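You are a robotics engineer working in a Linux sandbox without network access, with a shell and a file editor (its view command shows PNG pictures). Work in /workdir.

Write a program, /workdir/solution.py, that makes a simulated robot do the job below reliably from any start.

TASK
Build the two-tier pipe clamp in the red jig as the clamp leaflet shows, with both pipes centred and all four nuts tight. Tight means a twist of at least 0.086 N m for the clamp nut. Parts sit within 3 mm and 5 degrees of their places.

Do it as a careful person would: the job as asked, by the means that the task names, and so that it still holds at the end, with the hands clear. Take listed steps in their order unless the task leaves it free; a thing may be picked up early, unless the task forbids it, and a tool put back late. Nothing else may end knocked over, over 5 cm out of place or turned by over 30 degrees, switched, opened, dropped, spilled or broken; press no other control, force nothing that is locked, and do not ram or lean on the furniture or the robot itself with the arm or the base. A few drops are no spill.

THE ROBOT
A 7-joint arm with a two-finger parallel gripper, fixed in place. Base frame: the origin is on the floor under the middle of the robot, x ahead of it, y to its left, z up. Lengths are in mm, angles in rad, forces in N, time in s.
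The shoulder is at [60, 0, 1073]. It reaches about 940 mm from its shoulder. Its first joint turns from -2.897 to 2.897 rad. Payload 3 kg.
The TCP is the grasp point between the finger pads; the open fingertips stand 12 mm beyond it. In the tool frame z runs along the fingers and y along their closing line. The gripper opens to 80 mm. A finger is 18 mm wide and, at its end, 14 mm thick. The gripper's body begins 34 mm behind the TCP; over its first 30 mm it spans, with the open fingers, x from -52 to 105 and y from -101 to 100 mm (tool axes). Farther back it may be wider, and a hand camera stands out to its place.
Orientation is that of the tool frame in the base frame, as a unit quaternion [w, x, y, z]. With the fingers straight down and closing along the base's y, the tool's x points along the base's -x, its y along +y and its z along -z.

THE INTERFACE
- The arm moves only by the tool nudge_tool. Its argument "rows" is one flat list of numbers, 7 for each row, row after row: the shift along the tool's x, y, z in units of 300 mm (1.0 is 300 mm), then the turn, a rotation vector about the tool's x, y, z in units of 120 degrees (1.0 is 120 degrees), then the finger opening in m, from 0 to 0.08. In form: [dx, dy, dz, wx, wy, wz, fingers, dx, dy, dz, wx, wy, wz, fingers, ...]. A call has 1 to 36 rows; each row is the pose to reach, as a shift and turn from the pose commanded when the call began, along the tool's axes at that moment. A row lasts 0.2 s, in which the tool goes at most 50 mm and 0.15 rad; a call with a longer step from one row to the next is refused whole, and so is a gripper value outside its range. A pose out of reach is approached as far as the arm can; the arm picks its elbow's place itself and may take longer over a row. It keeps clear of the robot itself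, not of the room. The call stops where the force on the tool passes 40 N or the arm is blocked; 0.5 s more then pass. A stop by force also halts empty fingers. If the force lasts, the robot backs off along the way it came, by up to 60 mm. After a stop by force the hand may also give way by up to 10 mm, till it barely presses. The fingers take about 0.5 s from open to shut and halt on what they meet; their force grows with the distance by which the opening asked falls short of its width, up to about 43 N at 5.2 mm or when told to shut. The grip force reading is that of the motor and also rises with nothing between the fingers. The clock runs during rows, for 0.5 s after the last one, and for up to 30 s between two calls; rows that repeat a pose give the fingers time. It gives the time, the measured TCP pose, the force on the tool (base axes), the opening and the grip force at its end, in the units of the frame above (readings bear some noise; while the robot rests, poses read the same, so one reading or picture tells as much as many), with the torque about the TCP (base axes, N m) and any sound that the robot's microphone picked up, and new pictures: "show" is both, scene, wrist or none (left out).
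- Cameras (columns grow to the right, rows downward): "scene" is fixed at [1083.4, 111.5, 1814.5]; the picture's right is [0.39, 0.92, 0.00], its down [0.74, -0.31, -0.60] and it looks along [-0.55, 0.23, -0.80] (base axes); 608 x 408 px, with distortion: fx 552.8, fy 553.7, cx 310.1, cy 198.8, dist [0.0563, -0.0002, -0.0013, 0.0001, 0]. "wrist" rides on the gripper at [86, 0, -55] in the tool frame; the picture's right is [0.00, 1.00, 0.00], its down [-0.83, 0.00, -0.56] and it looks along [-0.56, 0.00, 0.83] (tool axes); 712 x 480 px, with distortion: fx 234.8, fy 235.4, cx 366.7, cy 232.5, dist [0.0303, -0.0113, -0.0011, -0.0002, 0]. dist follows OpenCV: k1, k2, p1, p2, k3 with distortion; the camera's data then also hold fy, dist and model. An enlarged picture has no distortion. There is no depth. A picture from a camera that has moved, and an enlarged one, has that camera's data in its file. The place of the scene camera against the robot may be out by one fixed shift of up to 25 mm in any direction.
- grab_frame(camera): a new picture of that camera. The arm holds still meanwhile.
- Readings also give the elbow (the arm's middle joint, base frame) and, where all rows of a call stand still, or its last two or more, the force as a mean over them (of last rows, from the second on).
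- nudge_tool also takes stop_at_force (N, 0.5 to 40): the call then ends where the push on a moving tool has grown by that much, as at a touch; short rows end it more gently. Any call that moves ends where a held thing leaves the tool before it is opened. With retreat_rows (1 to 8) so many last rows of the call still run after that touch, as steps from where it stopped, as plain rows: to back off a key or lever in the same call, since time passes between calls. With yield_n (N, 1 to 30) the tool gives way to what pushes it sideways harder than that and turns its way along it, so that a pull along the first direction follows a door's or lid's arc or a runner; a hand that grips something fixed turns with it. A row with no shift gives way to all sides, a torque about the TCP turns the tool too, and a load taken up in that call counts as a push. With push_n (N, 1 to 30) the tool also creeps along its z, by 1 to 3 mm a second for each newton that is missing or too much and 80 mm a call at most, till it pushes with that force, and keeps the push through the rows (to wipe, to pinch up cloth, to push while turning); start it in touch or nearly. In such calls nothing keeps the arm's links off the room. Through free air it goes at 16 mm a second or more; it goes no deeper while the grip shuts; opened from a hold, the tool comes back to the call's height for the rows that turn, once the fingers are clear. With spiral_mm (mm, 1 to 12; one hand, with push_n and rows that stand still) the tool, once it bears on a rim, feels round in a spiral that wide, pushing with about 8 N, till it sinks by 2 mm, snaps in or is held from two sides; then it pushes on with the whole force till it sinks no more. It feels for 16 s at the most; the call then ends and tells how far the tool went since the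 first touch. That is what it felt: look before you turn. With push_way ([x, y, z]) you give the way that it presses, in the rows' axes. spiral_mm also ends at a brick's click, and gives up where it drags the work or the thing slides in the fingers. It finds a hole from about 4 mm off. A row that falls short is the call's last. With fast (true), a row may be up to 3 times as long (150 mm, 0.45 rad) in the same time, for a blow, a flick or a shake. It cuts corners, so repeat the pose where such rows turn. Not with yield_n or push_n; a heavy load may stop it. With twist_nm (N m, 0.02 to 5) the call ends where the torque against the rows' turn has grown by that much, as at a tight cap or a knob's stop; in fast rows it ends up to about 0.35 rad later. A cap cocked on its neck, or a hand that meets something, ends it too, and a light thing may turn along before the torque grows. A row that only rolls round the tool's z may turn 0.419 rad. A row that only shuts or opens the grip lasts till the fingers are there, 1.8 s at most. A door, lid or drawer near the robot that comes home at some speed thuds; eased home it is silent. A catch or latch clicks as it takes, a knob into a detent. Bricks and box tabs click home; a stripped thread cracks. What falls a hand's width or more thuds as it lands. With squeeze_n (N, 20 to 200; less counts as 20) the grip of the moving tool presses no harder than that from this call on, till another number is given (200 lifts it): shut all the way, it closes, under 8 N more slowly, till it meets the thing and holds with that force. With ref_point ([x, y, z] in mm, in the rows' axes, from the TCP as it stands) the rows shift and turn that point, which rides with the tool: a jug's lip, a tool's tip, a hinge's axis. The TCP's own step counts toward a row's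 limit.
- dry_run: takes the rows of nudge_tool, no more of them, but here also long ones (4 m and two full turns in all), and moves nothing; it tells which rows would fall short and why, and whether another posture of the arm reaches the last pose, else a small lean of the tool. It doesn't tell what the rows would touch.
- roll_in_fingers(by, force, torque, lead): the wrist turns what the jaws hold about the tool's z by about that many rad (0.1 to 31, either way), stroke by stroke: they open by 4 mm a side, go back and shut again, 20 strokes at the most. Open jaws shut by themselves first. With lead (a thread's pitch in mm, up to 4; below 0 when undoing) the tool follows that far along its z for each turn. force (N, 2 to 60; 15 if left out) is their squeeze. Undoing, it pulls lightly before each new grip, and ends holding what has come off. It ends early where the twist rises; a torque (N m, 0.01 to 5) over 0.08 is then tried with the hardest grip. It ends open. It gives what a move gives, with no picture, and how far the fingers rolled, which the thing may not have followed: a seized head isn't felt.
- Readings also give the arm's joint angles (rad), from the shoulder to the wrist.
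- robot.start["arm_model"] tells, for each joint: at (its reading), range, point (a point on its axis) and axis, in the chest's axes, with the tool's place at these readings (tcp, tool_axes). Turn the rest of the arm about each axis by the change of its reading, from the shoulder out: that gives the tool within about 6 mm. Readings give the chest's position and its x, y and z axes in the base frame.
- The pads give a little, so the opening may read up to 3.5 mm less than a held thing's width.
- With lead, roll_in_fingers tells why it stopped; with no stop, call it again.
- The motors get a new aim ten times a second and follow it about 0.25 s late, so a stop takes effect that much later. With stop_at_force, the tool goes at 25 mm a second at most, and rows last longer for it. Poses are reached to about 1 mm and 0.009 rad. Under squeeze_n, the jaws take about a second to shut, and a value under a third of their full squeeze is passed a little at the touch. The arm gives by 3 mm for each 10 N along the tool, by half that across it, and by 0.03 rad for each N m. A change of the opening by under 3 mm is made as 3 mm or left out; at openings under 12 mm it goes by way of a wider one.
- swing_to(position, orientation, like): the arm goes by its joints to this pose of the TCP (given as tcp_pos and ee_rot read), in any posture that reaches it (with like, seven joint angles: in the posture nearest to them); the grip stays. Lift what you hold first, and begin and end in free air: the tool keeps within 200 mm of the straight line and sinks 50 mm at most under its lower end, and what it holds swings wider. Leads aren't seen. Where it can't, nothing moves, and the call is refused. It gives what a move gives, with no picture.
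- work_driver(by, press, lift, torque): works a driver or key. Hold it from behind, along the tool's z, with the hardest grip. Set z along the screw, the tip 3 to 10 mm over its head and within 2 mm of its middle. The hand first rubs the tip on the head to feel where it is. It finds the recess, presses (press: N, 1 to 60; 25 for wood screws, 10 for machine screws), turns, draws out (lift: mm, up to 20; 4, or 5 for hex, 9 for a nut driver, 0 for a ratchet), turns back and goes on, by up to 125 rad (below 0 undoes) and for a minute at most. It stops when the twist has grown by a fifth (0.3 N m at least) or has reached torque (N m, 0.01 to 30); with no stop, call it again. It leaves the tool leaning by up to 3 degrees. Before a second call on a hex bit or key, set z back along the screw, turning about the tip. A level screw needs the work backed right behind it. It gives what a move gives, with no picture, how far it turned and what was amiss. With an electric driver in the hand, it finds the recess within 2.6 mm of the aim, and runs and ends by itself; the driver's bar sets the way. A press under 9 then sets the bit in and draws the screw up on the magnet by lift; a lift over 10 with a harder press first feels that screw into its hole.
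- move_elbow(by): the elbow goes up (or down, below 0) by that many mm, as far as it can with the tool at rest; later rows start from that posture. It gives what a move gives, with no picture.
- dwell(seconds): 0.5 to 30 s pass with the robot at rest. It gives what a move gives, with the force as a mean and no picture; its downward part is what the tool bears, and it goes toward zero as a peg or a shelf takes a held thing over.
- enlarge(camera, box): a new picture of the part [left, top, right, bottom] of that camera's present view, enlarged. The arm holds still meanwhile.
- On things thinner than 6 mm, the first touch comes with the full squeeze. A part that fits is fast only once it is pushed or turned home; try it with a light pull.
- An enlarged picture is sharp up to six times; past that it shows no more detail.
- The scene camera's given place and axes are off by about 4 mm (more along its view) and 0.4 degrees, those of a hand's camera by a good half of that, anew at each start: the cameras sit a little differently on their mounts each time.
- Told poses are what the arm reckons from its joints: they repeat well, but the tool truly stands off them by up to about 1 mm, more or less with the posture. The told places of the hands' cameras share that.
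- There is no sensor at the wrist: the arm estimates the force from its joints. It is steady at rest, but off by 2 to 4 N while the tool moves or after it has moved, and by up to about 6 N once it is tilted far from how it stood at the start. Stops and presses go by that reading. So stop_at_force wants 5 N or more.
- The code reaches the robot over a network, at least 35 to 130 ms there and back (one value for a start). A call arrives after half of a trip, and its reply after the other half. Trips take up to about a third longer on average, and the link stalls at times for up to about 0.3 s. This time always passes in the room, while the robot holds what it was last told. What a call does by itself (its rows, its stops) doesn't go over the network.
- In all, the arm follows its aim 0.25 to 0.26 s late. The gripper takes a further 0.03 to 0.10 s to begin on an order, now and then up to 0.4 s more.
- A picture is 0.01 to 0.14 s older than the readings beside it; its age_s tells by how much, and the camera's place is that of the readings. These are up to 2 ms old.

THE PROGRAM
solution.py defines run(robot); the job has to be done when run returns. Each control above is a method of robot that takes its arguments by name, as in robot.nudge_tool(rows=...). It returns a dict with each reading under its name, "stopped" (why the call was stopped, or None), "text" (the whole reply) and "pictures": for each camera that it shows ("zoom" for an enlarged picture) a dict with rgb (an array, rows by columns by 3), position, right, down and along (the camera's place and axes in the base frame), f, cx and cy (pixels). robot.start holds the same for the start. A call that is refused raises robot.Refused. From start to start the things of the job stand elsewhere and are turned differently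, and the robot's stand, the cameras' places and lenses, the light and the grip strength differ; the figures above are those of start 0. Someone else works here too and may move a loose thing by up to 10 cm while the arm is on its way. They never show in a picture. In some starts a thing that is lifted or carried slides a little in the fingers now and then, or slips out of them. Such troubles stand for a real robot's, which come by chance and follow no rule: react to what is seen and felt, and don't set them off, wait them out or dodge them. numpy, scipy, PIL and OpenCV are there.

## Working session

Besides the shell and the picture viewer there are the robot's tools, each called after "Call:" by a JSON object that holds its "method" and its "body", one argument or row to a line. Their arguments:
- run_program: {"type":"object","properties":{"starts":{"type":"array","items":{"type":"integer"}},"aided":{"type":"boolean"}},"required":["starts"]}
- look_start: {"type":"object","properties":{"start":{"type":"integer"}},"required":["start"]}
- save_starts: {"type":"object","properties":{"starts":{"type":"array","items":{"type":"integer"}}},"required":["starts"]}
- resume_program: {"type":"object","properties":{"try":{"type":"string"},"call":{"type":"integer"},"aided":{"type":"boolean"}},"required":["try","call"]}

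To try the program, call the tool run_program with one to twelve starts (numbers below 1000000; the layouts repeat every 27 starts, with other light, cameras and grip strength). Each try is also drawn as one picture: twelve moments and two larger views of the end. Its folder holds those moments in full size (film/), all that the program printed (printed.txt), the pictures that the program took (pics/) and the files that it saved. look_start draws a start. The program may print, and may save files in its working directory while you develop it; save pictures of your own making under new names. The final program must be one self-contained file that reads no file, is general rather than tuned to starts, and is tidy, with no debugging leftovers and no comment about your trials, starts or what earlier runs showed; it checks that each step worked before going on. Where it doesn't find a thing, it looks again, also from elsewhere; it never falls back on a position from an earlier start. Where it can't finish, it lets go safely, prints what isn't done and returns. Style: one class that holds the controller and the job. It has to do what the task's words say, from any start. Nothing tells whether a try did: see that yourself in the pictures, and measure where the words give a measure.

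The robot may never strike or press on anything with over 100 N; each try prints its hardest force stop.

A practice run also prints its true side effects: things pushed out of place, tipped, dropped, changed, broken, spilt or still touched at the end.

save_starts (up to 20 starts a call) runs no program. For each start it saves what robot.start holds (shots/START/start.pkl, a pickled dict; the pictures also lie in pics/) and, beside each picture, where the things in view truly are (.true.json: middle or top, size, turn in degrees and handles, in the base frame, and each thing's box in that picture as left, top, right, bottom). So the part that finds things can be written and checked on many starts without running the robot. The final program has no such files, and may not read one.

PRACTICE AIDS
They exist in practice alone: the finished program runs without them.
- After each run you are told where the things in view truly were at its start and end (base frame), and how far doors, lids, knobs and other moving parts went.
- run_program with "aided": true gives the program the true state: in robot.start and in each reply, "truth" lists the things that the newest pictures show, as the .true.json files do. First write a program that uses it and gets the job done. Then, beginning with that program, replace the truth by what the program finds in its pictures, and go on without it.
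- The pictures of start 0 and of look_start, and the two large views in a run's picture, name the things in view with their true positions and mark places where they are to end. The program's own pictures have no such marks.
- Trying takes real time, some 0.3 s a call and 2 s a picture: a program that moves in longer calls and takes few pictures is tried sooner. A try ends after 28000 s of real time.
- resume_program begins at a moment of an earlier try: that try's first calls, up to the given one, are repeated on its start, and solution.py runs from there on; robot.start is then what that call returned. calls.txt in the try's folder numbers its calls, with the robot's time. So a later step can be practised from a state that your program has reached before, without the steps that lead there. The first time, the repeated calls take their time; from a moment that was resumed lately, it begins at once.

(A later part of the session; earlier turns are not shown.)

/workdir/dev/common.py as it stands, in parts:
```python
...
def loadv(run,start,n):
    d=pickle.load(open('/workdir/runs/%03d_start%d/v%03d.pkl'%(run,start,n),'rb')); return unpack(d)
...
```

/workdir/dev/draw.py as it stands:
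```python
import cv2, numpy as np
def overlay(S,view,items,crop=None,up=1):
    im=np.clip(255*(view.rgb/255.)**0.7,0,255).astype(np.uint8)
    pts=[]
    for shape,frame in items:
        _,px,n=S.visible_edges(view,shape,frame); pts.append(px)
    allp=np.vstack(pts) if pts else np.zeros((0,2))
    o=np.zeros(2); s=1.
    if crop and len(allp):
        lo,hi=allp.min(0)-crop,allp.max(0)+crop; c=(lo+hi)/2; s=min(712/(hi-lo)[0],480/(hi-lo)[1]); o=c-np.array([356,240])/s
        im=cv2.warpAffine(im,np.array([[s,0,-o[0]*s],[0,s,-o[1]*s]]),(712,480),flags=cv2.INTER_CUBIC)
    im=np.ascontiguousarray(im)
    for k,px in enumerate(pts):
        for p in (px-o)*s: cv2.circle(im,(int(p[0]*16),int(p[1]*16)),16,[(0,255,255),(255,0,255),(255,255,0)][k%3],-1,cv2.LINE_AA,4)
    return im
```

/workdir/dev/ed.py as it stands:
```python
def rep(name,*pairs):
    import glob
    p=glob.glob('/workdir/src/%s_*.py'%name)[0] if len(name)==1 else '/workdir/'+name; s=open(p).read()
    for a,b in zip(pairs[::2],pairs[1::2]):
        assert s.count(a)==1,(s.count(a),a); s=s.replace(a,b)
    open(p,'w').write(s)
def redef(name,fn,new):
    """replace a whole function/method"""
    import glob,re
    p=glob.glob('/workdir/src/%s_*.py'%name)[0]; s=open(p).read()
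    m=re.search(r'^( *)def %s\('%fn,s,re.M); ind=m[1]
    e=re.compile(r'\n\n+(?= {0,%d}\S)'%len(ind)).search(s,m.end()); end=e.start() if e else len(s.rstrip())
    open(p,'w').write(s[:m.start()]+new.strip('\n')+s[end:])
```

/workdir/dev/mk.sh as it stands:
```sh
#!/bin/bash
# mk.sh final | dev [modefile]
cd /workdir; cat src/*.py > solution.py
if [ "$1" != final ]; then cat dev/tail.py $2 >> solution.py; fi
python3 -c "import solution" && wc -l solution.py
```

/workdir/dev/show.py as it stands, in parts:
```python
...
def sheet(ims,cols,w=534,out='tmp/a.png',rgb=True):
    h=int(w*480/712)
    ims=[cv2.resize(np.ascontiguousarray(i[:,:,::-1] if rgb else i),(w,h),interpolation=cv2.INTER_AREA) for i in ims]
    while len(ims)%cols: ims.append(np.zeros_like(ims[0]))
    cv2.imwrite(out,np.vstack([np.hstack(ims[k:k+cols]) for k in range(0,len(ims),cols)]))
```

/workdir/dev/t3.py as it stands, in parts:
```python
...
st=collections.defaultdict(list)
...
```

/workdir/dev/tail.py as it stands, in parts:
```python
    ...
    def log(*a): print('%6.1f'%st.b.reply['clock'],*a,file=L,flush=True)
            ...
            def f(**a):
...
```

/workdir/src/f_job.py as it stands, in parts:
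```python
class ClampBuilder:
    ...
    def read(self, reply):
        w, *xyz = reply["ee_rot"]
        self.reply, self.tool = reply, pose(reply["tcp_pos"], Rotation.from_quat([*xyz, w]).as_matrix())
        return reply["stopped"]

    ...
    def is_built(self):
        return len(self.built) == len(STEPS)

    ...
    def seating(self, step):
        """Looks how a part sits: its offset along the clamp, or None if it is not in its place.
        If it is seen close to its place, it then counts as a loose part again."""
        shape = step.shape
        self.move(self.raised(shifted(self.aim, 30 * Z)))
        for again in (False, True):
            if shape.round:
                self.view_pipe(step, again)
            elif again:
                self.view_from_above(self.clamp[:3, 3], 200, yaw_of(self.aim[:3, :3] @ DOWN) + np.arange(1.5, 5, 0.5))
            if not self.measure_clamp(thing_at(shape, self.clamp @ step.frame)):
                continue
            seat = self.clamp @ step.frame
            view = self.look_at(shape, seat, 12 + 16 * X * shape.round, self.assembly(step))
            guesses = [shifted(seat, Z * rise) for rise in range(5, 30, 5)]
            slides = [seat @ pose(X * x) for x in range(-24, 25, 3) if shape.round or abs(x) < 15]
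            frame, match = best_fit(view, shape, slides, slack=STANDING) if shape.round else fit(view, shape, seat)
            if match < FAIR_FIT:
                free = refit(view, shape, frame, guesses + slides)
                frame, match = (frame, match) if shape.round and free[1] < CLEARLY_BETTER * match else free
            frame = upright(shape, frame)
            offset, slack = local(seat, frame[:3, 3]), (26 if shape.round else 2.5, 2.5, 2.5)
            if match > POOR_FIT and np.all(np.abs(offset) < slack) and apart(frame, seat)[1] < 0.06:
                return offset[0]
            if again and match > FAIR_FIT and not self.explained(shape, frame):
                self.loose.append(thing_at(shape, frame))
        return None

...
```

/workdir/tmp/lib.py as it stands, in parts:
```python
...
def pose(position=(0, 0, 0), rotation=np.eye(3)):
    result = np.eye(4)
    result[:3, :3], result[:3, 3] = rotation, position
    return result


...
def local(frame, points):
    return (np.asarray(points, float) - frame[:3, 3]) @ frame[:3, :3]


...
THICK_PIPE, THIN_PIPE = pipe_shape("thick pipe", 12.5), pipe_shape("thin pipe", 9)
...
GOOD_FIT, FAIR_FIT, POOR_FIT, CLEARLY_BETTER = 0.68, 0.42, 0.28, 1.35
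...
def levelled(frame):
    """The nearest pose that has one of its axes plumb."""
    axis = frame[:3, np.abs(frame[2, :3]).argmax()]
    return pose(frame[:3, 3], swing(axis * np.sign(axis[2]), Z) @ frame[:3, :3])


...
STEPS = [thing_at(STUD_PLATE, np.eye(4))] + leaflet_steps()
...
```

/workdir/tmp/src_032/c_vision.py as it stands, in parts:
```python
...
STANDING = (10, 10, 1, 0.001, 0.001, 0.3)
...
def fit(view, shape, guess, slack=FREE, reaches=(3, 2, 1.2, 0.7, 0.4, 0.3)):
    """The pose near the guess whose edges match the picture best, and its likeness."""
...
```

```bash
cd /workdir && cat dev/common.py; grep -n "def pipe_shape" -A22 src/b_shapes.py; grep -n "def visible_edges" -A110 src/c_vision.py; python3 - <<'EOF'
import sys; sys.path.insert(0,'/workdir/dev')
from common import *
ims=[]
for s,n in((169,179),(169,175),(165,213),(165,215)):
    v=loadv(51,s,n); v=v[0] if isinstance(v,tuple) else v
    ims.append(np.clip(255*(v.rgb/255.)**0.7,0,255).astype(np.uint8))
sheet(ims,2,712)
EOF
```

```text
import sys,pickle,time,glob,os; sys.path.insert(0,'/workdir/dev'); sys.path.insert(0,'/workdir/tmp')
os.environ['OMP_NUM_THREADS']=os.environ['OPENBLAS_NUM_THREADS']='1'
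src=''.join(open(f).read() for f in sorted(glob.glob('/workdir/src/*.py')))
if not os.path.exists('/workdir/tmp/lib.py') or open('/workdir/tmp/lib.py').read()!=src: open('/workdir/tmp/lib.py','w').write(src)
import numpy as np, lib as S, cv2
from lib import *
from draw import overlay
from show import sheet
cv2.setNumThreads(1)
np.set_printoptions(precision=2,suppress=True,linewidth=200)
def load(n):
    d=pickle.load(open(f'/workdir/data/{n}.pkl','rb')); d['C']=pickle.load(open('/workdir/data/cal.pkl','rb'))[n]
    d['start']=pickle.load(open(f'/workdir/shots/{n}/start.pkl','rb')); return d
BYNAME={s.name:s for s in KINDS+[JIG,BOARD,PALM]}
def loadv(run,start,n):
    d=pickle.load(open('/workdir/runs/%03d_start%d/v%03d.pkl'%(run,start,n),'rb')); return unpack(d)
def unpack(d):
    c=d['camera']; rgb=cv2.imdecode(d['png'],1)
    v=make_view(dict(rgb=rgb,position=c[:3,3],right=c[:3,0],down=c[:3,1],along=c[:3,2],f=d['focal'][0],fy=d['focal'][1],cx=d['centre'][0]+.5,cy=d['centre'][1]+.5))
    v.screens=[thing_at(BYNAME[k] if isinstance(k,str) else hand_shape(round(k)),f) for k,f in d['screens'] if k!='support']
    if v.screens and not any(k=='palm' for k,f in d['screens']): v.screens.insert(1,thing_at(PALM,v.screens[0].frame@pose(Z*-54)))
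    v.shape=BYNAME.get(d['shape']); v.guess=d['guess']; v.result=d['result']; return v
def builder(run,start,built=0):
    d=pickle.load(open('/workdir/runs/%03d_start%d/survey.pkl'%(run,start),'rb'))
    b=ClampBuilder(Record(start=pickle.load(open('/workdir/shots/%d/start.pkl'%(start%27),'rb'))))
    b.board,b.jig=thing_at(BOARD,d['board']),thing_at(JIG,d['jig']); b.clamp=d['jig']@IN_JIG; b.clutter=d['clutter'].astype(float); b.correction=d['correction']
    b.loose=[thing_at(BYNAME[n],f,m) for n,f,m in d['loose']]; b.note_supports()
    for s in STEPS[:built]:
        p=[x for x in b.loose if x.shape is s.shape]
        if p and s.shape is not NUT: b.forget(min(p,key=lambda x:-x.frame[2,2]*s.frame[2,2]))
        b.built.append(s)
    return b
def mapimg(b):
    im=cv2.applyColorMap(np.clip(b.clutter*3,0,255).astype(np.uint8),cv2.COLORMAP_JET)[:,:,::-1].copy(); im[b.clutter==0]=200
    for t in b.things():
        p=((local(b.board.frame,corners(t.shape,t.frame))[:,:2]+MAP_HALF)/CELL).astype(np.int32); cv2.polylines(im,[cv2.convexHull(p)],1,(0,0,0))
    cv2.circle(im,tuple(((local(b.board.frame,b.shoulder)[:2]+MAP_HALF)/CELL).astype(int)),400,(255,255,255))
    return im[::-1]
def tilt_of(f): return np.arccos(np.clip(f[2,2],-1,1))
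def loadp(run,start,n,C=np.eye(4)):
    import json
    p='/workdir/runs/%03d_start%d/pics/%03d_zoom'%(run,start,n); d=json.load(open(p+'.json')); d['rgb']=cv2.imread(p+'.png')[:,:,::-1]; return make_view(d,C)
102:def pipe_shape(name, radius):
103-    """A pipe along x."""
104-    edges = [arc(X * end, r, Y, Z, samples=30) for end in (85, -85) for r in (radius, radius - 2.1)]
105-    grips = [(X * x, turn(X * roll) @ Y, 2 * radius, abs(x) / 20 + abs(roll))
106-             for x in (12, -12, 35, -35) for roll in (0, 0.3, -0.3, 0.6, -0.6)]
107-    return make_shape(name, "steel", (85, radius, radius), np.vstack(edges),
108-                      lambda points: rod_distance(points, 0, radius, 85, 0),
109-                      rods=[((-84, 0, 0), (84, 0, 0), radius)], face=0, sided=False, round=True, grips=grips)
110-
111-
112-def jig_shape():
113-    edges = [line(*ends, 3) for z in (-10.5, -3.8) for ends in (((0, 43.6, z), (76, 43.6, z)),
114-                                                                ((77.7, 0, z), (77.7, 42, z)))]
115-    for x, y, z in ((65.7, 30.65, 6.8), (65.7, 30.65, 11), (71.9, 36, 11), (71.9, 36, -3.8)):
116-        edges += [line((37, y, z), (x - 0.7, y, z)), line((x, 0, z), (x, y, z))]
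117-    edges += [line((36.1, 0, 6.8), (36.1, 30, 6.8)), line((36.1, 31, 11), (36.1, 36, 11)),
118-              line((71.9, 36, -3.8), (71.9, 36, 11))]
119-
120-    def distance(points):
121-        ends = np.maximum(box_distance(quarter(points), X * 54, (17.9, 36, 11)),
122-                          -box_distance(points, Z * 16.8, (65.7, 30.65, 10)))
123-        return np.minimum(ends, box_distance(points, Z * -7.15, (77.7, 43.6, 3.35)))
124-
69:def visible_edges(view, shape, frame):
70-    """The edge points of a shape that the camera can see: their places, pixels and normals in the picture."""
71-    eye = local(frame, view.camera[:3, 3])
72-    edges = [shape.edges]
73-    for a, b, radius in shape.rods:
74-        axis = unit(np.subtract(b, a))
75-        out = eye - a - (eye - a) @ axis * axis
76-        near = min(radius / max(norm(out), 1e-6), 1.0)
77-        for side in (1, -1):
78-            offset = radius * (near * unit(out) + side * np.sqrt(1 - near ** 2) * np.cross(axis, unit(out)))
79-            edges.append(line(a + offset, b + offset))
80-    edges = np.vstack(edges)
81-    steps = np.array([0.7, 1.5, 3, 5, 8, 12, 18, 26, 36])[:, None, None]
82-    edges = edges[shape.distance(edges[:, :3] + steps * unit(eye - edges[:, :3])).min(axis=0) > -0.05]
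83-    points, ways = apply(frame, edges[:, :3]), edges[:, 3:] @ frame[:3, :3].T
84-    pixels = project(view, points)
85-    keep = in_picture(view, pixels)
86-    for screen in view.screens:
87-        keep[keep] = ~hidden(screen, points[keep], view.camera[:3, 3])
88-    along = unit(project(view, points + 0.1 * ways) - pixels)
89-    return points[keep], pixels[keep], along[keep, ::-1] * (1, -1)
90-
91-
92-def find_edges(view, pixels, normals, reach):
93-    """For each pixel, the offset along its normal to the likeliest edge in the picture, and how sure that is."""
94-    span = int(np.ceil(reach)) + 6
95-    offsets = np.arange(-span, span + 1)
96-    across = pixels[:, None] + offsets[:, None] * normals[:, None]
97-    along = normals[:, None, ::-1] * (1, -1)
98-    profile = sum(sample(view.tone, across + k * along) for k in (-2, -1, 0, 1, 2)) / 5
99-    change = profile[:, 2:] - profile[:, :-2]
100-    grey = change.mean(axis=-1)
101-    slope = np.hypot(grey, norm(change - grey[..., None]))
102-    before, middle, after = slope[:, 4:-6], slope[:, 5:-5], slope[:, 6:-4]
103-    shading = np.minimum(slope[:, :-10], slope[:, 10:])
104-    crisp = np.maximum(middle - shading, 0) ** 2 / (middle + 1e-6) * ((middle >= before) & (middle > after))
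105-    sure = crisp ** 2 / (crisp ** 2 + 0.018 ** 2)
106-    merit = sure * crisp ** 0.25 * np.exp(-0.5 * (offsets[6:-6] / (0.8 * reach)) ** 2)
107-    best = np.arange(len(pixels)), merit.argmax(axis=1)
108-    bend = np.minimum(before[best] - 2 * middle[best] + after[best], -1e-9)
109-    return offsets[6:-6][best[1]] + np.clip(0.5 * (before[best] - after[best]) / bend, -0.5, 0.5), sure[best]
110-
111-
112-def robust_step(jacobian, offset, sure, reach, stiffness, pull):
113-    """Least squares that disregards stray edges; the stiffness holds the step toward the pull."""
114-    step = np.zeros(jacobian.shape[1])
115-    for share in (1.0, 0.6, 0.4, 0.3, 0.3):
116-        weight = sure / (1 + ((offset - jacobian @ step) / max(share * reach, 1.0)) ** 2) ** 2
117-        weighted = jacobian.T * (weight / (reach / 2) ** 2)
118-        step = np.linalg.solve(weighted @ jacobian + stiffness, weighted @ offset + stiffness @ pull)
119-    return step
120-
121-
122-def nudged(frame, step):
123-    return pose(frame[:3, 3] + step[:3], turn(step[3:]) @ frame[:3, :3])
124-
125-
126-# How freely a fit may shift (mm) and turn (rad) a pose along and about x, y and z.
127-FREE = (10, 10, 10, 0.3, 0.3, 0.3)
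128-LEVEL = (10, 10, 10, 0.0003, 0.0003, 0.3)
129-STANDING = (10, 10, 1, 0.001, 0.001, 0.3)
130-GRIPPED = (10, 1, 10, 0.03, 0.3, 0.03)
131-GOOD_FIT, FAIR_FIT, POOR_FIT, CLEARLY_BETTER = 0.68, 0.42, 0.28, 1.35
132-
133-
134-def edge_field(tone):
135-    """The direction of the edge at each pixel, as a doubled angle; its length nears 1 at a clear edge."""
136-    dx, dy = (cv2.Sobel(tone, cv2.CV_32F, *order, scale=1 / 8) for order in ((1, 0), (0, 1)))
137-    xx, yy, xy = ((a * b).mean(axis=-1) for a, b in ((dx, dx), (dy, dy), (dx, dy)))
138-    shading = cv2.erode(cv2.blur(xx + yy, (3, 3)), np.ones((9, 9)))
139-    return np.dstack([xx - yy, 2 * xy]) / (xx + yy + 8 * shading + 0.013 ** 2)[..., None]
140-
141-
142-def agreement(field, normals):
143-    nx, ny = normals.T
144-    return np.maximum(field[..., 0] * (nx * nx - ny * ny) + field[..., 1] * 2 * nx * ny, 0)
145-
146-
147-def snap(view, shape, guess):
148-    """Of many small shifts of a pose across the view, the one in which both its sides and its ends lie on edges."""
149-    points, _, normals = visible_edges(view, shape, guess)
150-    if len(points) < 12:
151-        return guess
152-    shifts = np.linspace(-12, 12, 19) if shape.long else np.linspace(-8, 8, 33)
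153-    grid = np.array(list(product(shifts, shifts, np.linspace(-0.08, 0.08, 9) if shape.long else [0])))
154-    steps = np.hstack([grid[:, :2] @ view.camera[:3, :2].T, grid[:, 2:] * Z])
155-    moved = points + steps[:, None, :3] + np.cross(steps[:, None, 3:], points - guess[:3, 3])
156-    rarity = np.sum(normals @ np.linalg.inv(normals.T @ normals + np.eye(2)) * normals, axis=1)
157-    return nudged(guess, steps[np.argmax(agreement(sample(view.field, project(view, moved)), normals) @ rarity)])
158-
159-
160-def likeness(view, shape, frame):
161-    """The share of a shape's edges that the picture bears out, with much weight on its worst side."""
162-    _, pixels, normals = visible_edges(view, shape, frame)
163-    if len(pixels) < 12:
164-        return 0.0
165-    reach = max(2.0, 0.5 * pixels_per_mm(view, frame[:3, 3]))
166-    offset, sure = find_edges(view, pixels, normals, reach)
167-    found = unit(sample(view.field, (pixels + offset[:, None] * normals)[None])[0])
168-    match = sure * agreement(found, normals) ** 2 * np.exp(-0.5 * (offset / (0.6 * reach)) ** 2)
169-    outward = normals * np.sign(np.sum(normals * (pixels - pixels.mean(axis=0)), axis=1, keepdims=True))
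170-    sides = np.maximum(outward[::4] @ outward.T, 0) ** 6
171-    worst = np.min((sides @ match + 2 * match.mean()) / (sides.sum(axis=1) + 2))
172-    return float(np.sqrt(worst * match.mean()))
173-
174-
175-def fit(view, shape, guess, slack=FREE, reaches=(3, 2, 1.2, 0.7, 0.4, 0.3)):
176-    """The pose near the guess whose edges match the picture best, and its likeness."""
177-    frame, stiffness = guess, np.diag(1 / np.square(slack))
178-    for reach_mm in reaches:
179-        points, pixels, normals = visible_edges(view, shape, frame)
```

View /workdir/tmp/a.png

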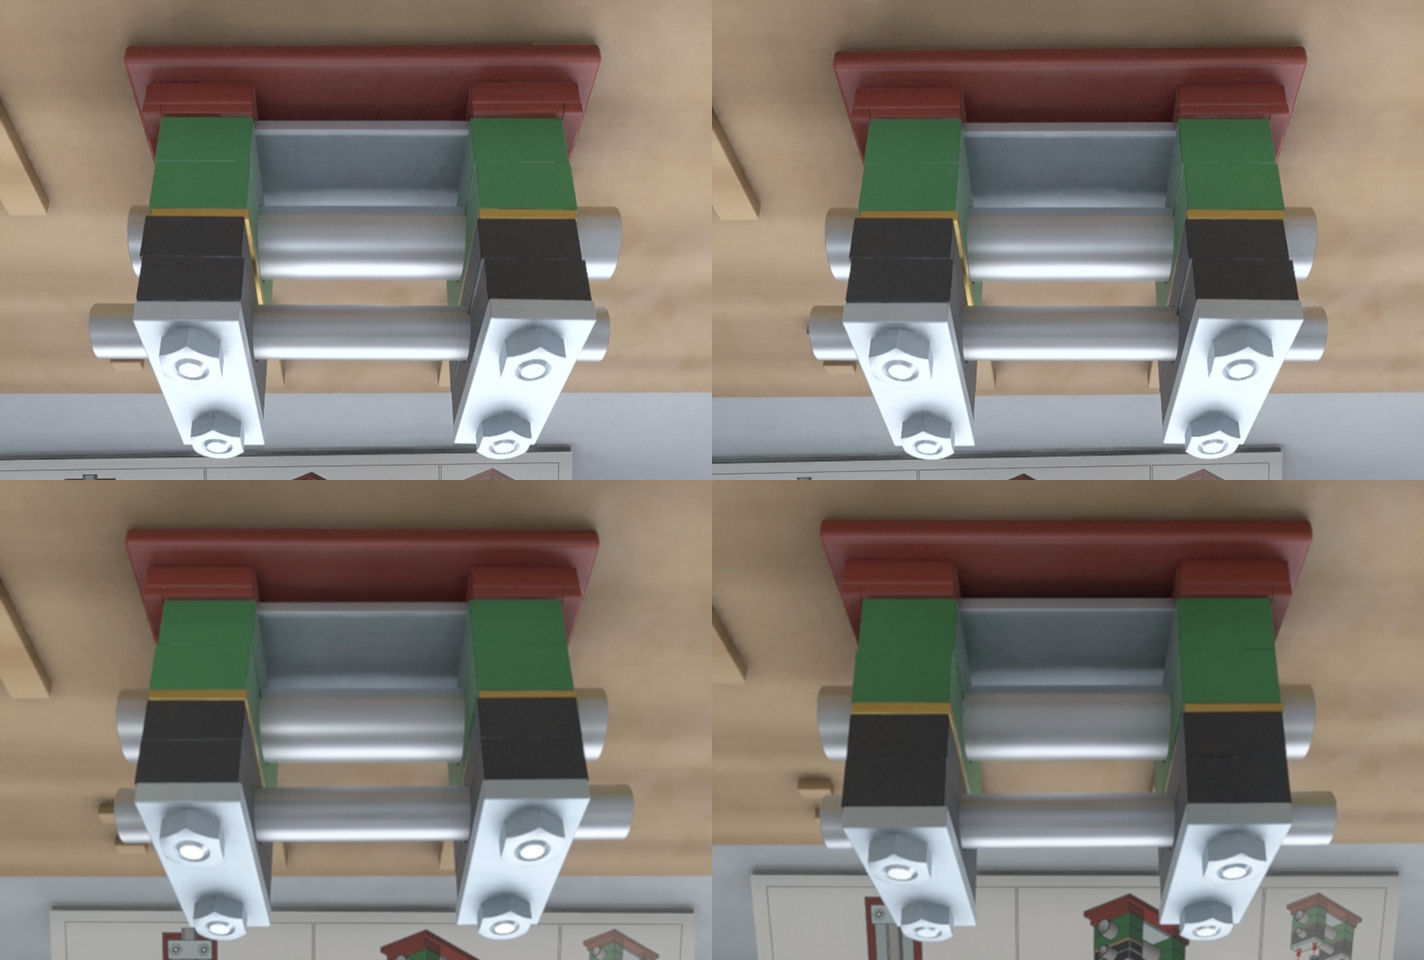

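```bash
cd /workdir && grep -n "def best_fit" -A22 src/c_vision.py; cat > tmp/t27.py <<'EOF'
import sys; sys.path.insert(0,'/workdir/dev')
from common import *
import re
for s in (154,163,164,165,166,167,168,169,170,171):
    L=open(f'/workdir/runs/051_start{s}/log.txt').read().split('DONE 19')[1]; out={'thick':[],'thin':[]}
    for n in sorted({int(x) for x in re.findall(r'v(\d+) best_fit \w+ pipe',L)}):
        v=loadv(51,s,n); c=levelled(loadv(51,s,n-1).result[0]); st=STEPS[3 if v.shape is THICK_PIPE else 10]; seat=c@st.frame
        r=[fit(v,v.shape,seat@pose(X*x),slack=STANDING) for x in range(-24,25,3)]
        r=sorted([(m,local(seat,f[:3,3])[0]) for f,m in r])[::-1]; w=next(x for x in r if abs(x[1]-r[0][1])>1.2)
        out[v.shape.name.split()[0]].append('%.1f:%.2f(%.0f:%.2f)'%(r[0][1],r[0][0],w[1],w[0]))
    for k in out: print(s,k,*out[k])
EOF
python3 tmp/t27.py
```

```text
193:def best_fit(view, shape, guesses, **options):
194-    return max((fit(view, shape, guess, **options) for guess in guesses), key=itemgetter(1))
195-
196-
197-def refit(view, shape, expected, guesses, **options):
198-    """The fit from the expected pose, unless the one from another guess is clearly better."""
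199-    found = fit(view, shape, expected, **options)
200-    other = found if found[1] > GOOD_FIT else best_fit(view, shape, [found[0], *guesses], **options)
201-    return other if other[1] > CLEARLY_BETTER * found[1] else found
202-
203-
204-def exposure(view, shape, frame):
205-    """The share of a shape's edges that no other thing hides."""
206-    clear = altered(view, screens=[])
207-    return len(visible_edges(view, shape, frame)[0]) / max(len(visible_edges(clear, shape, frame)[0]), 1)
208-
209-
154 thick 0.3:0.66(12:0.25) 1.3:0.62(24:0.24) -4.0:0.68(-10:0.25) -1.1:0.67(12:0.24)
154 thin -0.4:0.73(20:0.28) 0.4:0.68(-16:0.24) -5.2:0.67(-19:0.26) 0.8:0.53(21:0.25)
163 thick -0.8:0.74(15:0.25) -0.8:0.68(12:0.27) 5.7:0.68(13:0.28) -0.2:0.67(13:0.27)
163 thin -1.7:0.51(20:0.21) 0.3:0.59(20:0.21) 0.3:0.34(12:0.19) -3.0:0.36(13:0.19) -0.1:0.40(21:0.22)
164 thick -0.6:0.57(-12:0.25) -0.4:0.56(-23:0.26) 3.4:0.57(16:0.24) -0.7:0.57(-11:0.26)
164 thin 0.7:0.69(-20:0.31) 0.7:0.68(15:0.27) 3.2:0.69(-21:0.31) -0.0:0.69(15:0.29)
165 thick -0.5:0.60(-11:0.24) -0.9:0.56(-23:0.24) -5.3:0.49(-11:0.21) -0.2:0.39(-9:0.17) 0.1:0.26(-12:0.20)
165 thin 0.4:0.47(-20:0.23) 0.6:0.64(-21:0.26) -4.2:0.55(-20:0.26) 0.9:0.61(14:0.22)
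166 thick 0.4:0.51(-11:0.27) 0.3:0.47(-11:0.24) -4.5:0.50(-10:0.20) -0.1:0.49(-20:0.24)
166 thin 2.2:0.74(-15:0.29) -0.3:0.73(-16:0.30) -0.2:0.74(21:0.29) -3.5:0.75(-21:0.34) -0.3:0.74(-18:0.29)
167 thick -0.1:0.70(11:0.26) -0.1:0.82(-12:0.29) -3.5:0.68(12:0.27) -0.6:0.70(14:0.26)
167 thin 0.1:0.51(19:0.23) 0.3:0.56(19:0.24) -3.5:0.51(18:0.24) 0.6:0.48(18:0.24)
168 thick 0.1:0.74(-23:0.27) 0.2:0.73(-23:0.28) 3.3:0.74(11:0.27) 0.3:0.73(23:0.27)
168 thin -0.3:0.48(14:0.19) -0.6:0.62(19:0.24) -3.3:0.61(21:0.24) 0.1:0.58(19:0.23)
169 thick -0.0:0.28(-20:0.17) -0.2:0.28(-12:0.20) -0.4:0.63(-13:0.24) -5.0:0.39(-23:0.19) -4.7:0.32(-13:0.22)
169 thin 0.8:0.46(-13:0.25) 0.6:0.42(-19:0.21) 3.8:0.48(-20:0.23) 0.0:0.60(-13:0.24)
170 thick 0.4:0.60(-15:0.25) 0.6:0.61(-12:0.26) -3.8:0.53(-15:0.26) 0.2:0.52(-12:0.24)
170 thin -0.8:0.61(-19:0.24) -0.9:0.59(-14:0.25) 2.6:0.64(-18:0.25) -0.1:0.58(-21:0.24)
171 thick 0.9:0.71(11:0.26) 0.4:0.78(23:0.31) 5.0:0.73(11:0.26) -0.1:0.77(-11:0.26)
171 thin -0.4:0.77(-20:0.27) -0.6:0.81(15:0.28) 4.8:0.80(16:0.31) 0.0:0.82(-20:0.27)
```

```bash
cd /workdir && python3 - <<'EOF'
import sys; sys.path.insert(0,'dev')
from ed import *
rep('f','''        If it is seen close to its place, it then counts as a loose part again."""
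        shape = step.shape
''','''        If it is seen close to its place, it then counts as a loose part again.
        In the finished clamp a pipe can only slide, so a poorer likeness will do."""
        shape, needed = step.shape, POOR_FIT * (0.8 if self.is_built() else 1)
''','''            if match < FAIR_FIT:
                free = refit''','''            if match < FAIR_FIT and not self.is_built():
                free = refit''','''            if match > POOR_FIT and np.all(np.abs(offset) < slack)''','''            if match > needed and np.all(np.abs(offset) < slack)''')
EOF
grep -n -B12 -A12 "fell short" runs/051_start171/log.txt | cut -c1-220 | head -70; grep -n "SETBACK" -B4 -A8 runs/051_start168/log.txt | cut -c1-200 | head -40
```

```text
127- 142.7   v65 best_fit stud plate m0.56 d [-0. -0.  0.] a0.0 at [185.2 470.7 815.1] y6.3 t0.0
128- 142.7   v66 fit green half shell m0.88 d [-0.4  0.1 -0.3] a0.3 at [234.5 476.3 781.8] y6.5 t0.2
129- 142.7  seating -0.37549516523268595
130- 142.7 DONE 2 green half shell cpu 3.8 real 348
131- 142.7  grasp green half shell [-324.1 -102.     6.1] y24.2 t0.0 grip [0. 0. 6.] y180.0 t180.0 w 70 awk 0.0 strain 0.2 lean 0.00 cost 1.9 wt -2.3 cpu 0.1
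132- 144.1    DRY would fall short: row 15, 16, 17, 18 (row 15: the arm would meet the robot's body; short by 10.0 mm and 0.0 rad; another posture of the arm reaches the last pose)
133- 144.1    DRY would fall short: row 19, 20, 21, 22 (row 19: the arm would meet the robot's body; short by 10.0 mm and 0.0 rad; another posture of the arm reaches the last pose)
134- 144.1    DRY would fall short: row 19, 20, 21, 22 (row 19: the arm would meet the robot's body; short by 10.0 mm and 0.0 rad; another posture of the arm reaches the last pose)
135- 144.1    DRY would fall short: row 20, 21, 22, 23 (row 20: the arm would meet the robot's body; short by 10.0 mm and 0.0 rad; another posture of the arm reaches the last pose)
136- 144.1  grasp green half shell [-324.1 -102.     6.1] y24.2 t0.0 grip [-0.  0.  6.] y-0.0 t180.0 w 70 awk 0.0 strain 0.0 lean 0.00 cost 2.4 wt 0.8 cpu 0.1
137- 153.2    before dwell [-93.7, 346.1, 892.8]
138- 153.2    call dwell {'seconds': 0.8} ->  t 154.6 tcp [-93.6, 346.2, 892.8] F [0.0, -0.7, -0.4] T [0.15, -0.02, -0.08] gap 80.1 q7 -1.171
139: 154.6 SETBACK RuntimeError('the arm fell short')
140- 155.4  grasp green half shell [-324.1 -102.     6.1] y24.2 t0.0 grip [1.2 0.  5.9] y-0.0 t168.5 w 70 awk 1.1 strain 0.0 lean 0.20 cost 2.9 wt 0.8 cpu 0.1
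141- 156.3    DRY would fall short: row 5, 6, 7, 8, 9, 10, 11, 12 (row 5: the arm would meet the robot's body; short by 23.0 mm and 0.0 rad; another posture of the arm reaches the last pose)
142- 156.3    DRY would fall short: row 6, 7, 8, 9, 10, 11, 12, 13 (row 6: the arm would meet the robot's body; short by 25.0 mm and 0.0 rad; another posture of the arm reaches the last pose)
143- 156.3    DRY would fall short: row 1, 2, 3, 6, 7, 8, 9, 10, 11, 12, 13 (row 1: the arm would meet the robot's body; short by 26.0 mm and 0.07 rad; another posture of the arm reaches the last pose)
144- 156.3    DRY would fall short: row 20, 22 (row 20: the arm would meet the robot's body; short by 25.0 mm and 0.0 rad; another posture of the arm reaches the last pose)
145- 156.3  grasp green half shell [-324.1 -102.     6.1] y24.2 t0.0 grip [4.7 0.  7.1] y-0.0 t168.5 w 70 awk 1.7 strain 0.0 lean 0.20 cost 3.3 wt 0.8 cpu 0.2
146- 157.5    DRY would fall short: row 1, 2, 3, 4, 5, 6, 7, 8, 9, 10, 11, 12 (row 1: the arm would meet the robot's body; short by 16.0 mm and 0.122 rad; another posture of the arm reaches the last pose)
147- 157.5    DRY would fall short: row 2, 3, 4, 5, 6, 7, 8, 9, 10, 11, 12, 13 (row 2: the arm would meet the robot's body; short by 1.0 mm and 0.14 rad; another posture of the arm reaches the last pose)
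148- 157.5    DRY would fall short: row 1, 2, 3, 4, 5, 6, 7, 8, 9, 10, 11, 12, 13 (row 1: the arm would meet the robot's body; short by 25.0 mm and 0.07 rad; another posture of the arm reaches the last pose)
149- 157.5    DRY would fall short: row 16, 17, 18, 19, 20, 21, 22, 23, 24, 25, 26 (row 16: the arm would meet the robot's body; short by 22.0 mm and 0.052 rad; another posture of the arm reaches the last pose)
150- 157.5  grasp green half shell [-324.1 -102.     6.1] y24.2 t0.0 grip [14.  0.  6.] y-90.0 t180.0 w 30 awk 2.7 strain 0.0 lean 0.00 cost 4.5 wt -0.8 cpu 0.2
151- 158.7    DRY would fall short: row 3, 4, 5, 6, 7, 8, 9, 10, 11, 12, 13, 14, 15, 16, 17, 18 (row 3: the arm would meet the robot's body; short by 4.0 mm and 0.14 rad; another posture of the arm reaches the last pos
174- 226.3   v85 settle gold spacer plate m0.88 d [-0.3  1.8  0.4] a0.2 at [473.1 355.7 758.9] y137.1 t0.0
175- 226.3  grasp gold spacer plate [ 135.7 -110.7   14.4] y-179.9 t0.0 grip [0. 0. 6.] y-180.0 t180.0 w 70 awk 0.0 strain 0.0 lean 0.00 cost 0.6 wt 0.9 cpu 0.1
176- 230.9   felt short 0.7 F [0.8, -0.7, 0.3]
177- 232.3    call nudge_tool {} -> stopped in row 4: the held thing left the tool; the commanded pose is  t 233.8 tcp [472.5, 355.6, 893.7] F [-1.0, -1.1, -1.0] T [0.26, -0.11, 0.04] gap 0.0 q7 -1.97
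178: 233.8 SETBACK RuntimeError('stopped in row 4: the held thing left the tool; the commanded pose is now the measured one')
179- 240.2  area v86 [ 135.3 -111.2    0. ]
180- 240.2   v87 settle gold spacer plate m0.93 d [-0.1 -0.2 10.2] a0.1 at [473.1 355.8 759.2] y135.6 t0.0
181- 240.2   v88 settle gold spacer plate m0.73 d [-1.7  1.4 10.3] a0.0 at [517.2 313.5 759.4] y137.0 t0.0
182- 240.2  grasp gold spacer plate [ 135.6 -110.6   14.7] y178.6 t0.0 grip [ 0. -0.  6.] y180.0 t180.0 w 70 awk 0.0 strain 0.0 lean 0.00 cost 1.7 wt 0.9 cpu 0.1
183- 245.6   v89 settle gold spacer plate m0.90 d [-0.4  1.2 -0.3] a0.2 at [472.7 357.  758.9] y135.8 t0.0
184- 245.6  grasp gold spacer plate [ 134.5 -110.    14.3] y178.8 t0.0 grip [0. 0. 6.] y180.0 t180.0 w 70 awk 0.0 strain 0.0 lean 0.00 cost 0.7 wt 0.9 cpu 0.1
185- 250.2   felt short 0.4 F [1.8, -0.2, 0.1]
186- 253.1  taken gap 69.8 q [ 1.5  0.4 -0.8  2.2  0.4  0.7 -2. ]
--
311- 412.9   v137 settle silver cover plate m0.94 d [-0.3  0.9  0. ] a0.0 at [585.1 386.7 760.4] y137.0 t0.0
312- 412.9  grasp silver cover plate [196.5 -11.6  15.8] y180.0 t0.0 grip [-0.  0.  6.] y180.0 t180.0 w 70 awk 0.0 strain 0.0 lean 0.00 cost 0.4 wt 1.0 cpu 0.1
313- 415.2   felt short 0.0 F [0.7, -0.1, -0.3]
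314- 416.1    call nudge_tool {} -> stopped in row 4: the held thing left the tool; the commanded pose is  t 417.5 tcp [584.7, 386.1, 892.3] F [0.5, -0.5, -0.2] T [0.21, -0.12, 0.08] gap 0.0 q7 -2.098
315: 417.5 SETBACK RuntimeError('stopped in row 4: the held thing left the tool; the commanded pose is now the measured one')
316- 423.7  area v138 [196.6 -12.3  -0. ]
317- 423.7   v139 settle silver cover plate m0.90 d [-0.4  0.  11.2] a0.0 at [586.5 384.1 761.9] y136.6 t0.0
318- 423.7  grasp silver cover plate [199.2 -12.6  17.2] y179.5 t0.0 grip [-0.  0.  6.] y-180.0 t180.0 w 70 awk 0.0 strain 0.0 lean 0.00 cost 1.5 wt 1.0 cpu 0.1
319- 428.6   v140 settle silver cover plate m0.93 d [ 0.1  0.6 -1.6] a0.0 at [586.6 384.7 760.2] y136.6 t0.0
320- 428.6  grasp silver cover plate [198.9 -12.   15.6] y179.6 t0.0 grip [0. 0. 6.] y-180.0 t180.0 w 70 awk 0.0 strain 0.0 lean 0.00 cost 0.4 wt 1.0 cpu 0.1
321- 433.2   felt short 0.0 F [2.1, -1.7, -0.4]
322- 436.0  taken gap 69.8 q [ 1.3  0.7 -0.7  1.8  0.6  0.9 -2.1]
323- 436.0   v141 fit silver cover plate m0.78 d [-0.6  0.2 -0.3] a0.3 at [-0.6  0.2  5.2] y-179.9 t179.7
--
363- 601.9   v156 fit stud plate m0.48 d [-0.3 -0.8 -0. ] a0.3 at [449.3 527.1 815.1] y136.7 t0.1
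364- 601.9   v156 best_fit stud plate m0.49 d [ 0. -0. -0.] a0.1 at [449.3 527.1 815.1] y136.8 t0.1
365- 601.9  set down [182.   56.    9.5] y180.0 t0.0 cpu 0.0
366- 605.6   felt short 0.0 F [0.3, -1.2, 1.2]
367: 606.5 SETBACK RuntimeError('the nut could not be fitted as it was held')
368- 608.5  grasp nut [181.4  56.7   8.5] y-180.0 t0.0 grip [ 0.   0.  10.5] y-150.0 t180.0 w 17 awk 1.1 strain 0.0 lean 0.00 cost 2.2 wt 1.5 cpu 0.1
369- 610.6   v157 settle nut m0.79 d [ 0.1 -0.3  0.6] a0.4 at [620.8 446.7 753.6] y137.4 t0.0
370- 610.6  grasp nut [181.2  56.3   8.5] y-179.6 t0.0 grip [ 0.   0.  10.5] y-150.0 t180.0 w 17 awk 1.1 strain 0.0 lean 0.00 cost 2.2 wt 1.5 cpu 0.1
371- 615.3   felt short 0.0 F [0.0, -1.3, -0.3]
372- 617.7  taken gap 16.4 q [ 0.4  0.8  0.4  1.5 -0.3  1.  -2.1]
373- 617.7   v158 fit nut m0.76 d [ 1.6 -0.2 -0.9] a0.7 at [ 2.2 -0.2  9.9] y-150.1 t179.2
374- 617.7  set down [196.   56.    9.5] y180.0 t0.0 cpu 0.0
```

```bash
cd /workdir && dev/mk.sh final && cp solution.py tmp/final_052.py && rm -rf tmp/src_052 && cp -r src tmp/src_052 && awk 'length>120' solution.py | wc -l; python3 -m pyflakes solution.py 2>&1 | head; grep -n -i -e "open(" -e pickle -e truth -e "imwrite" solution.py
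```

```text
1727 solution.py
0
python3.13: No module named pyflakes
```

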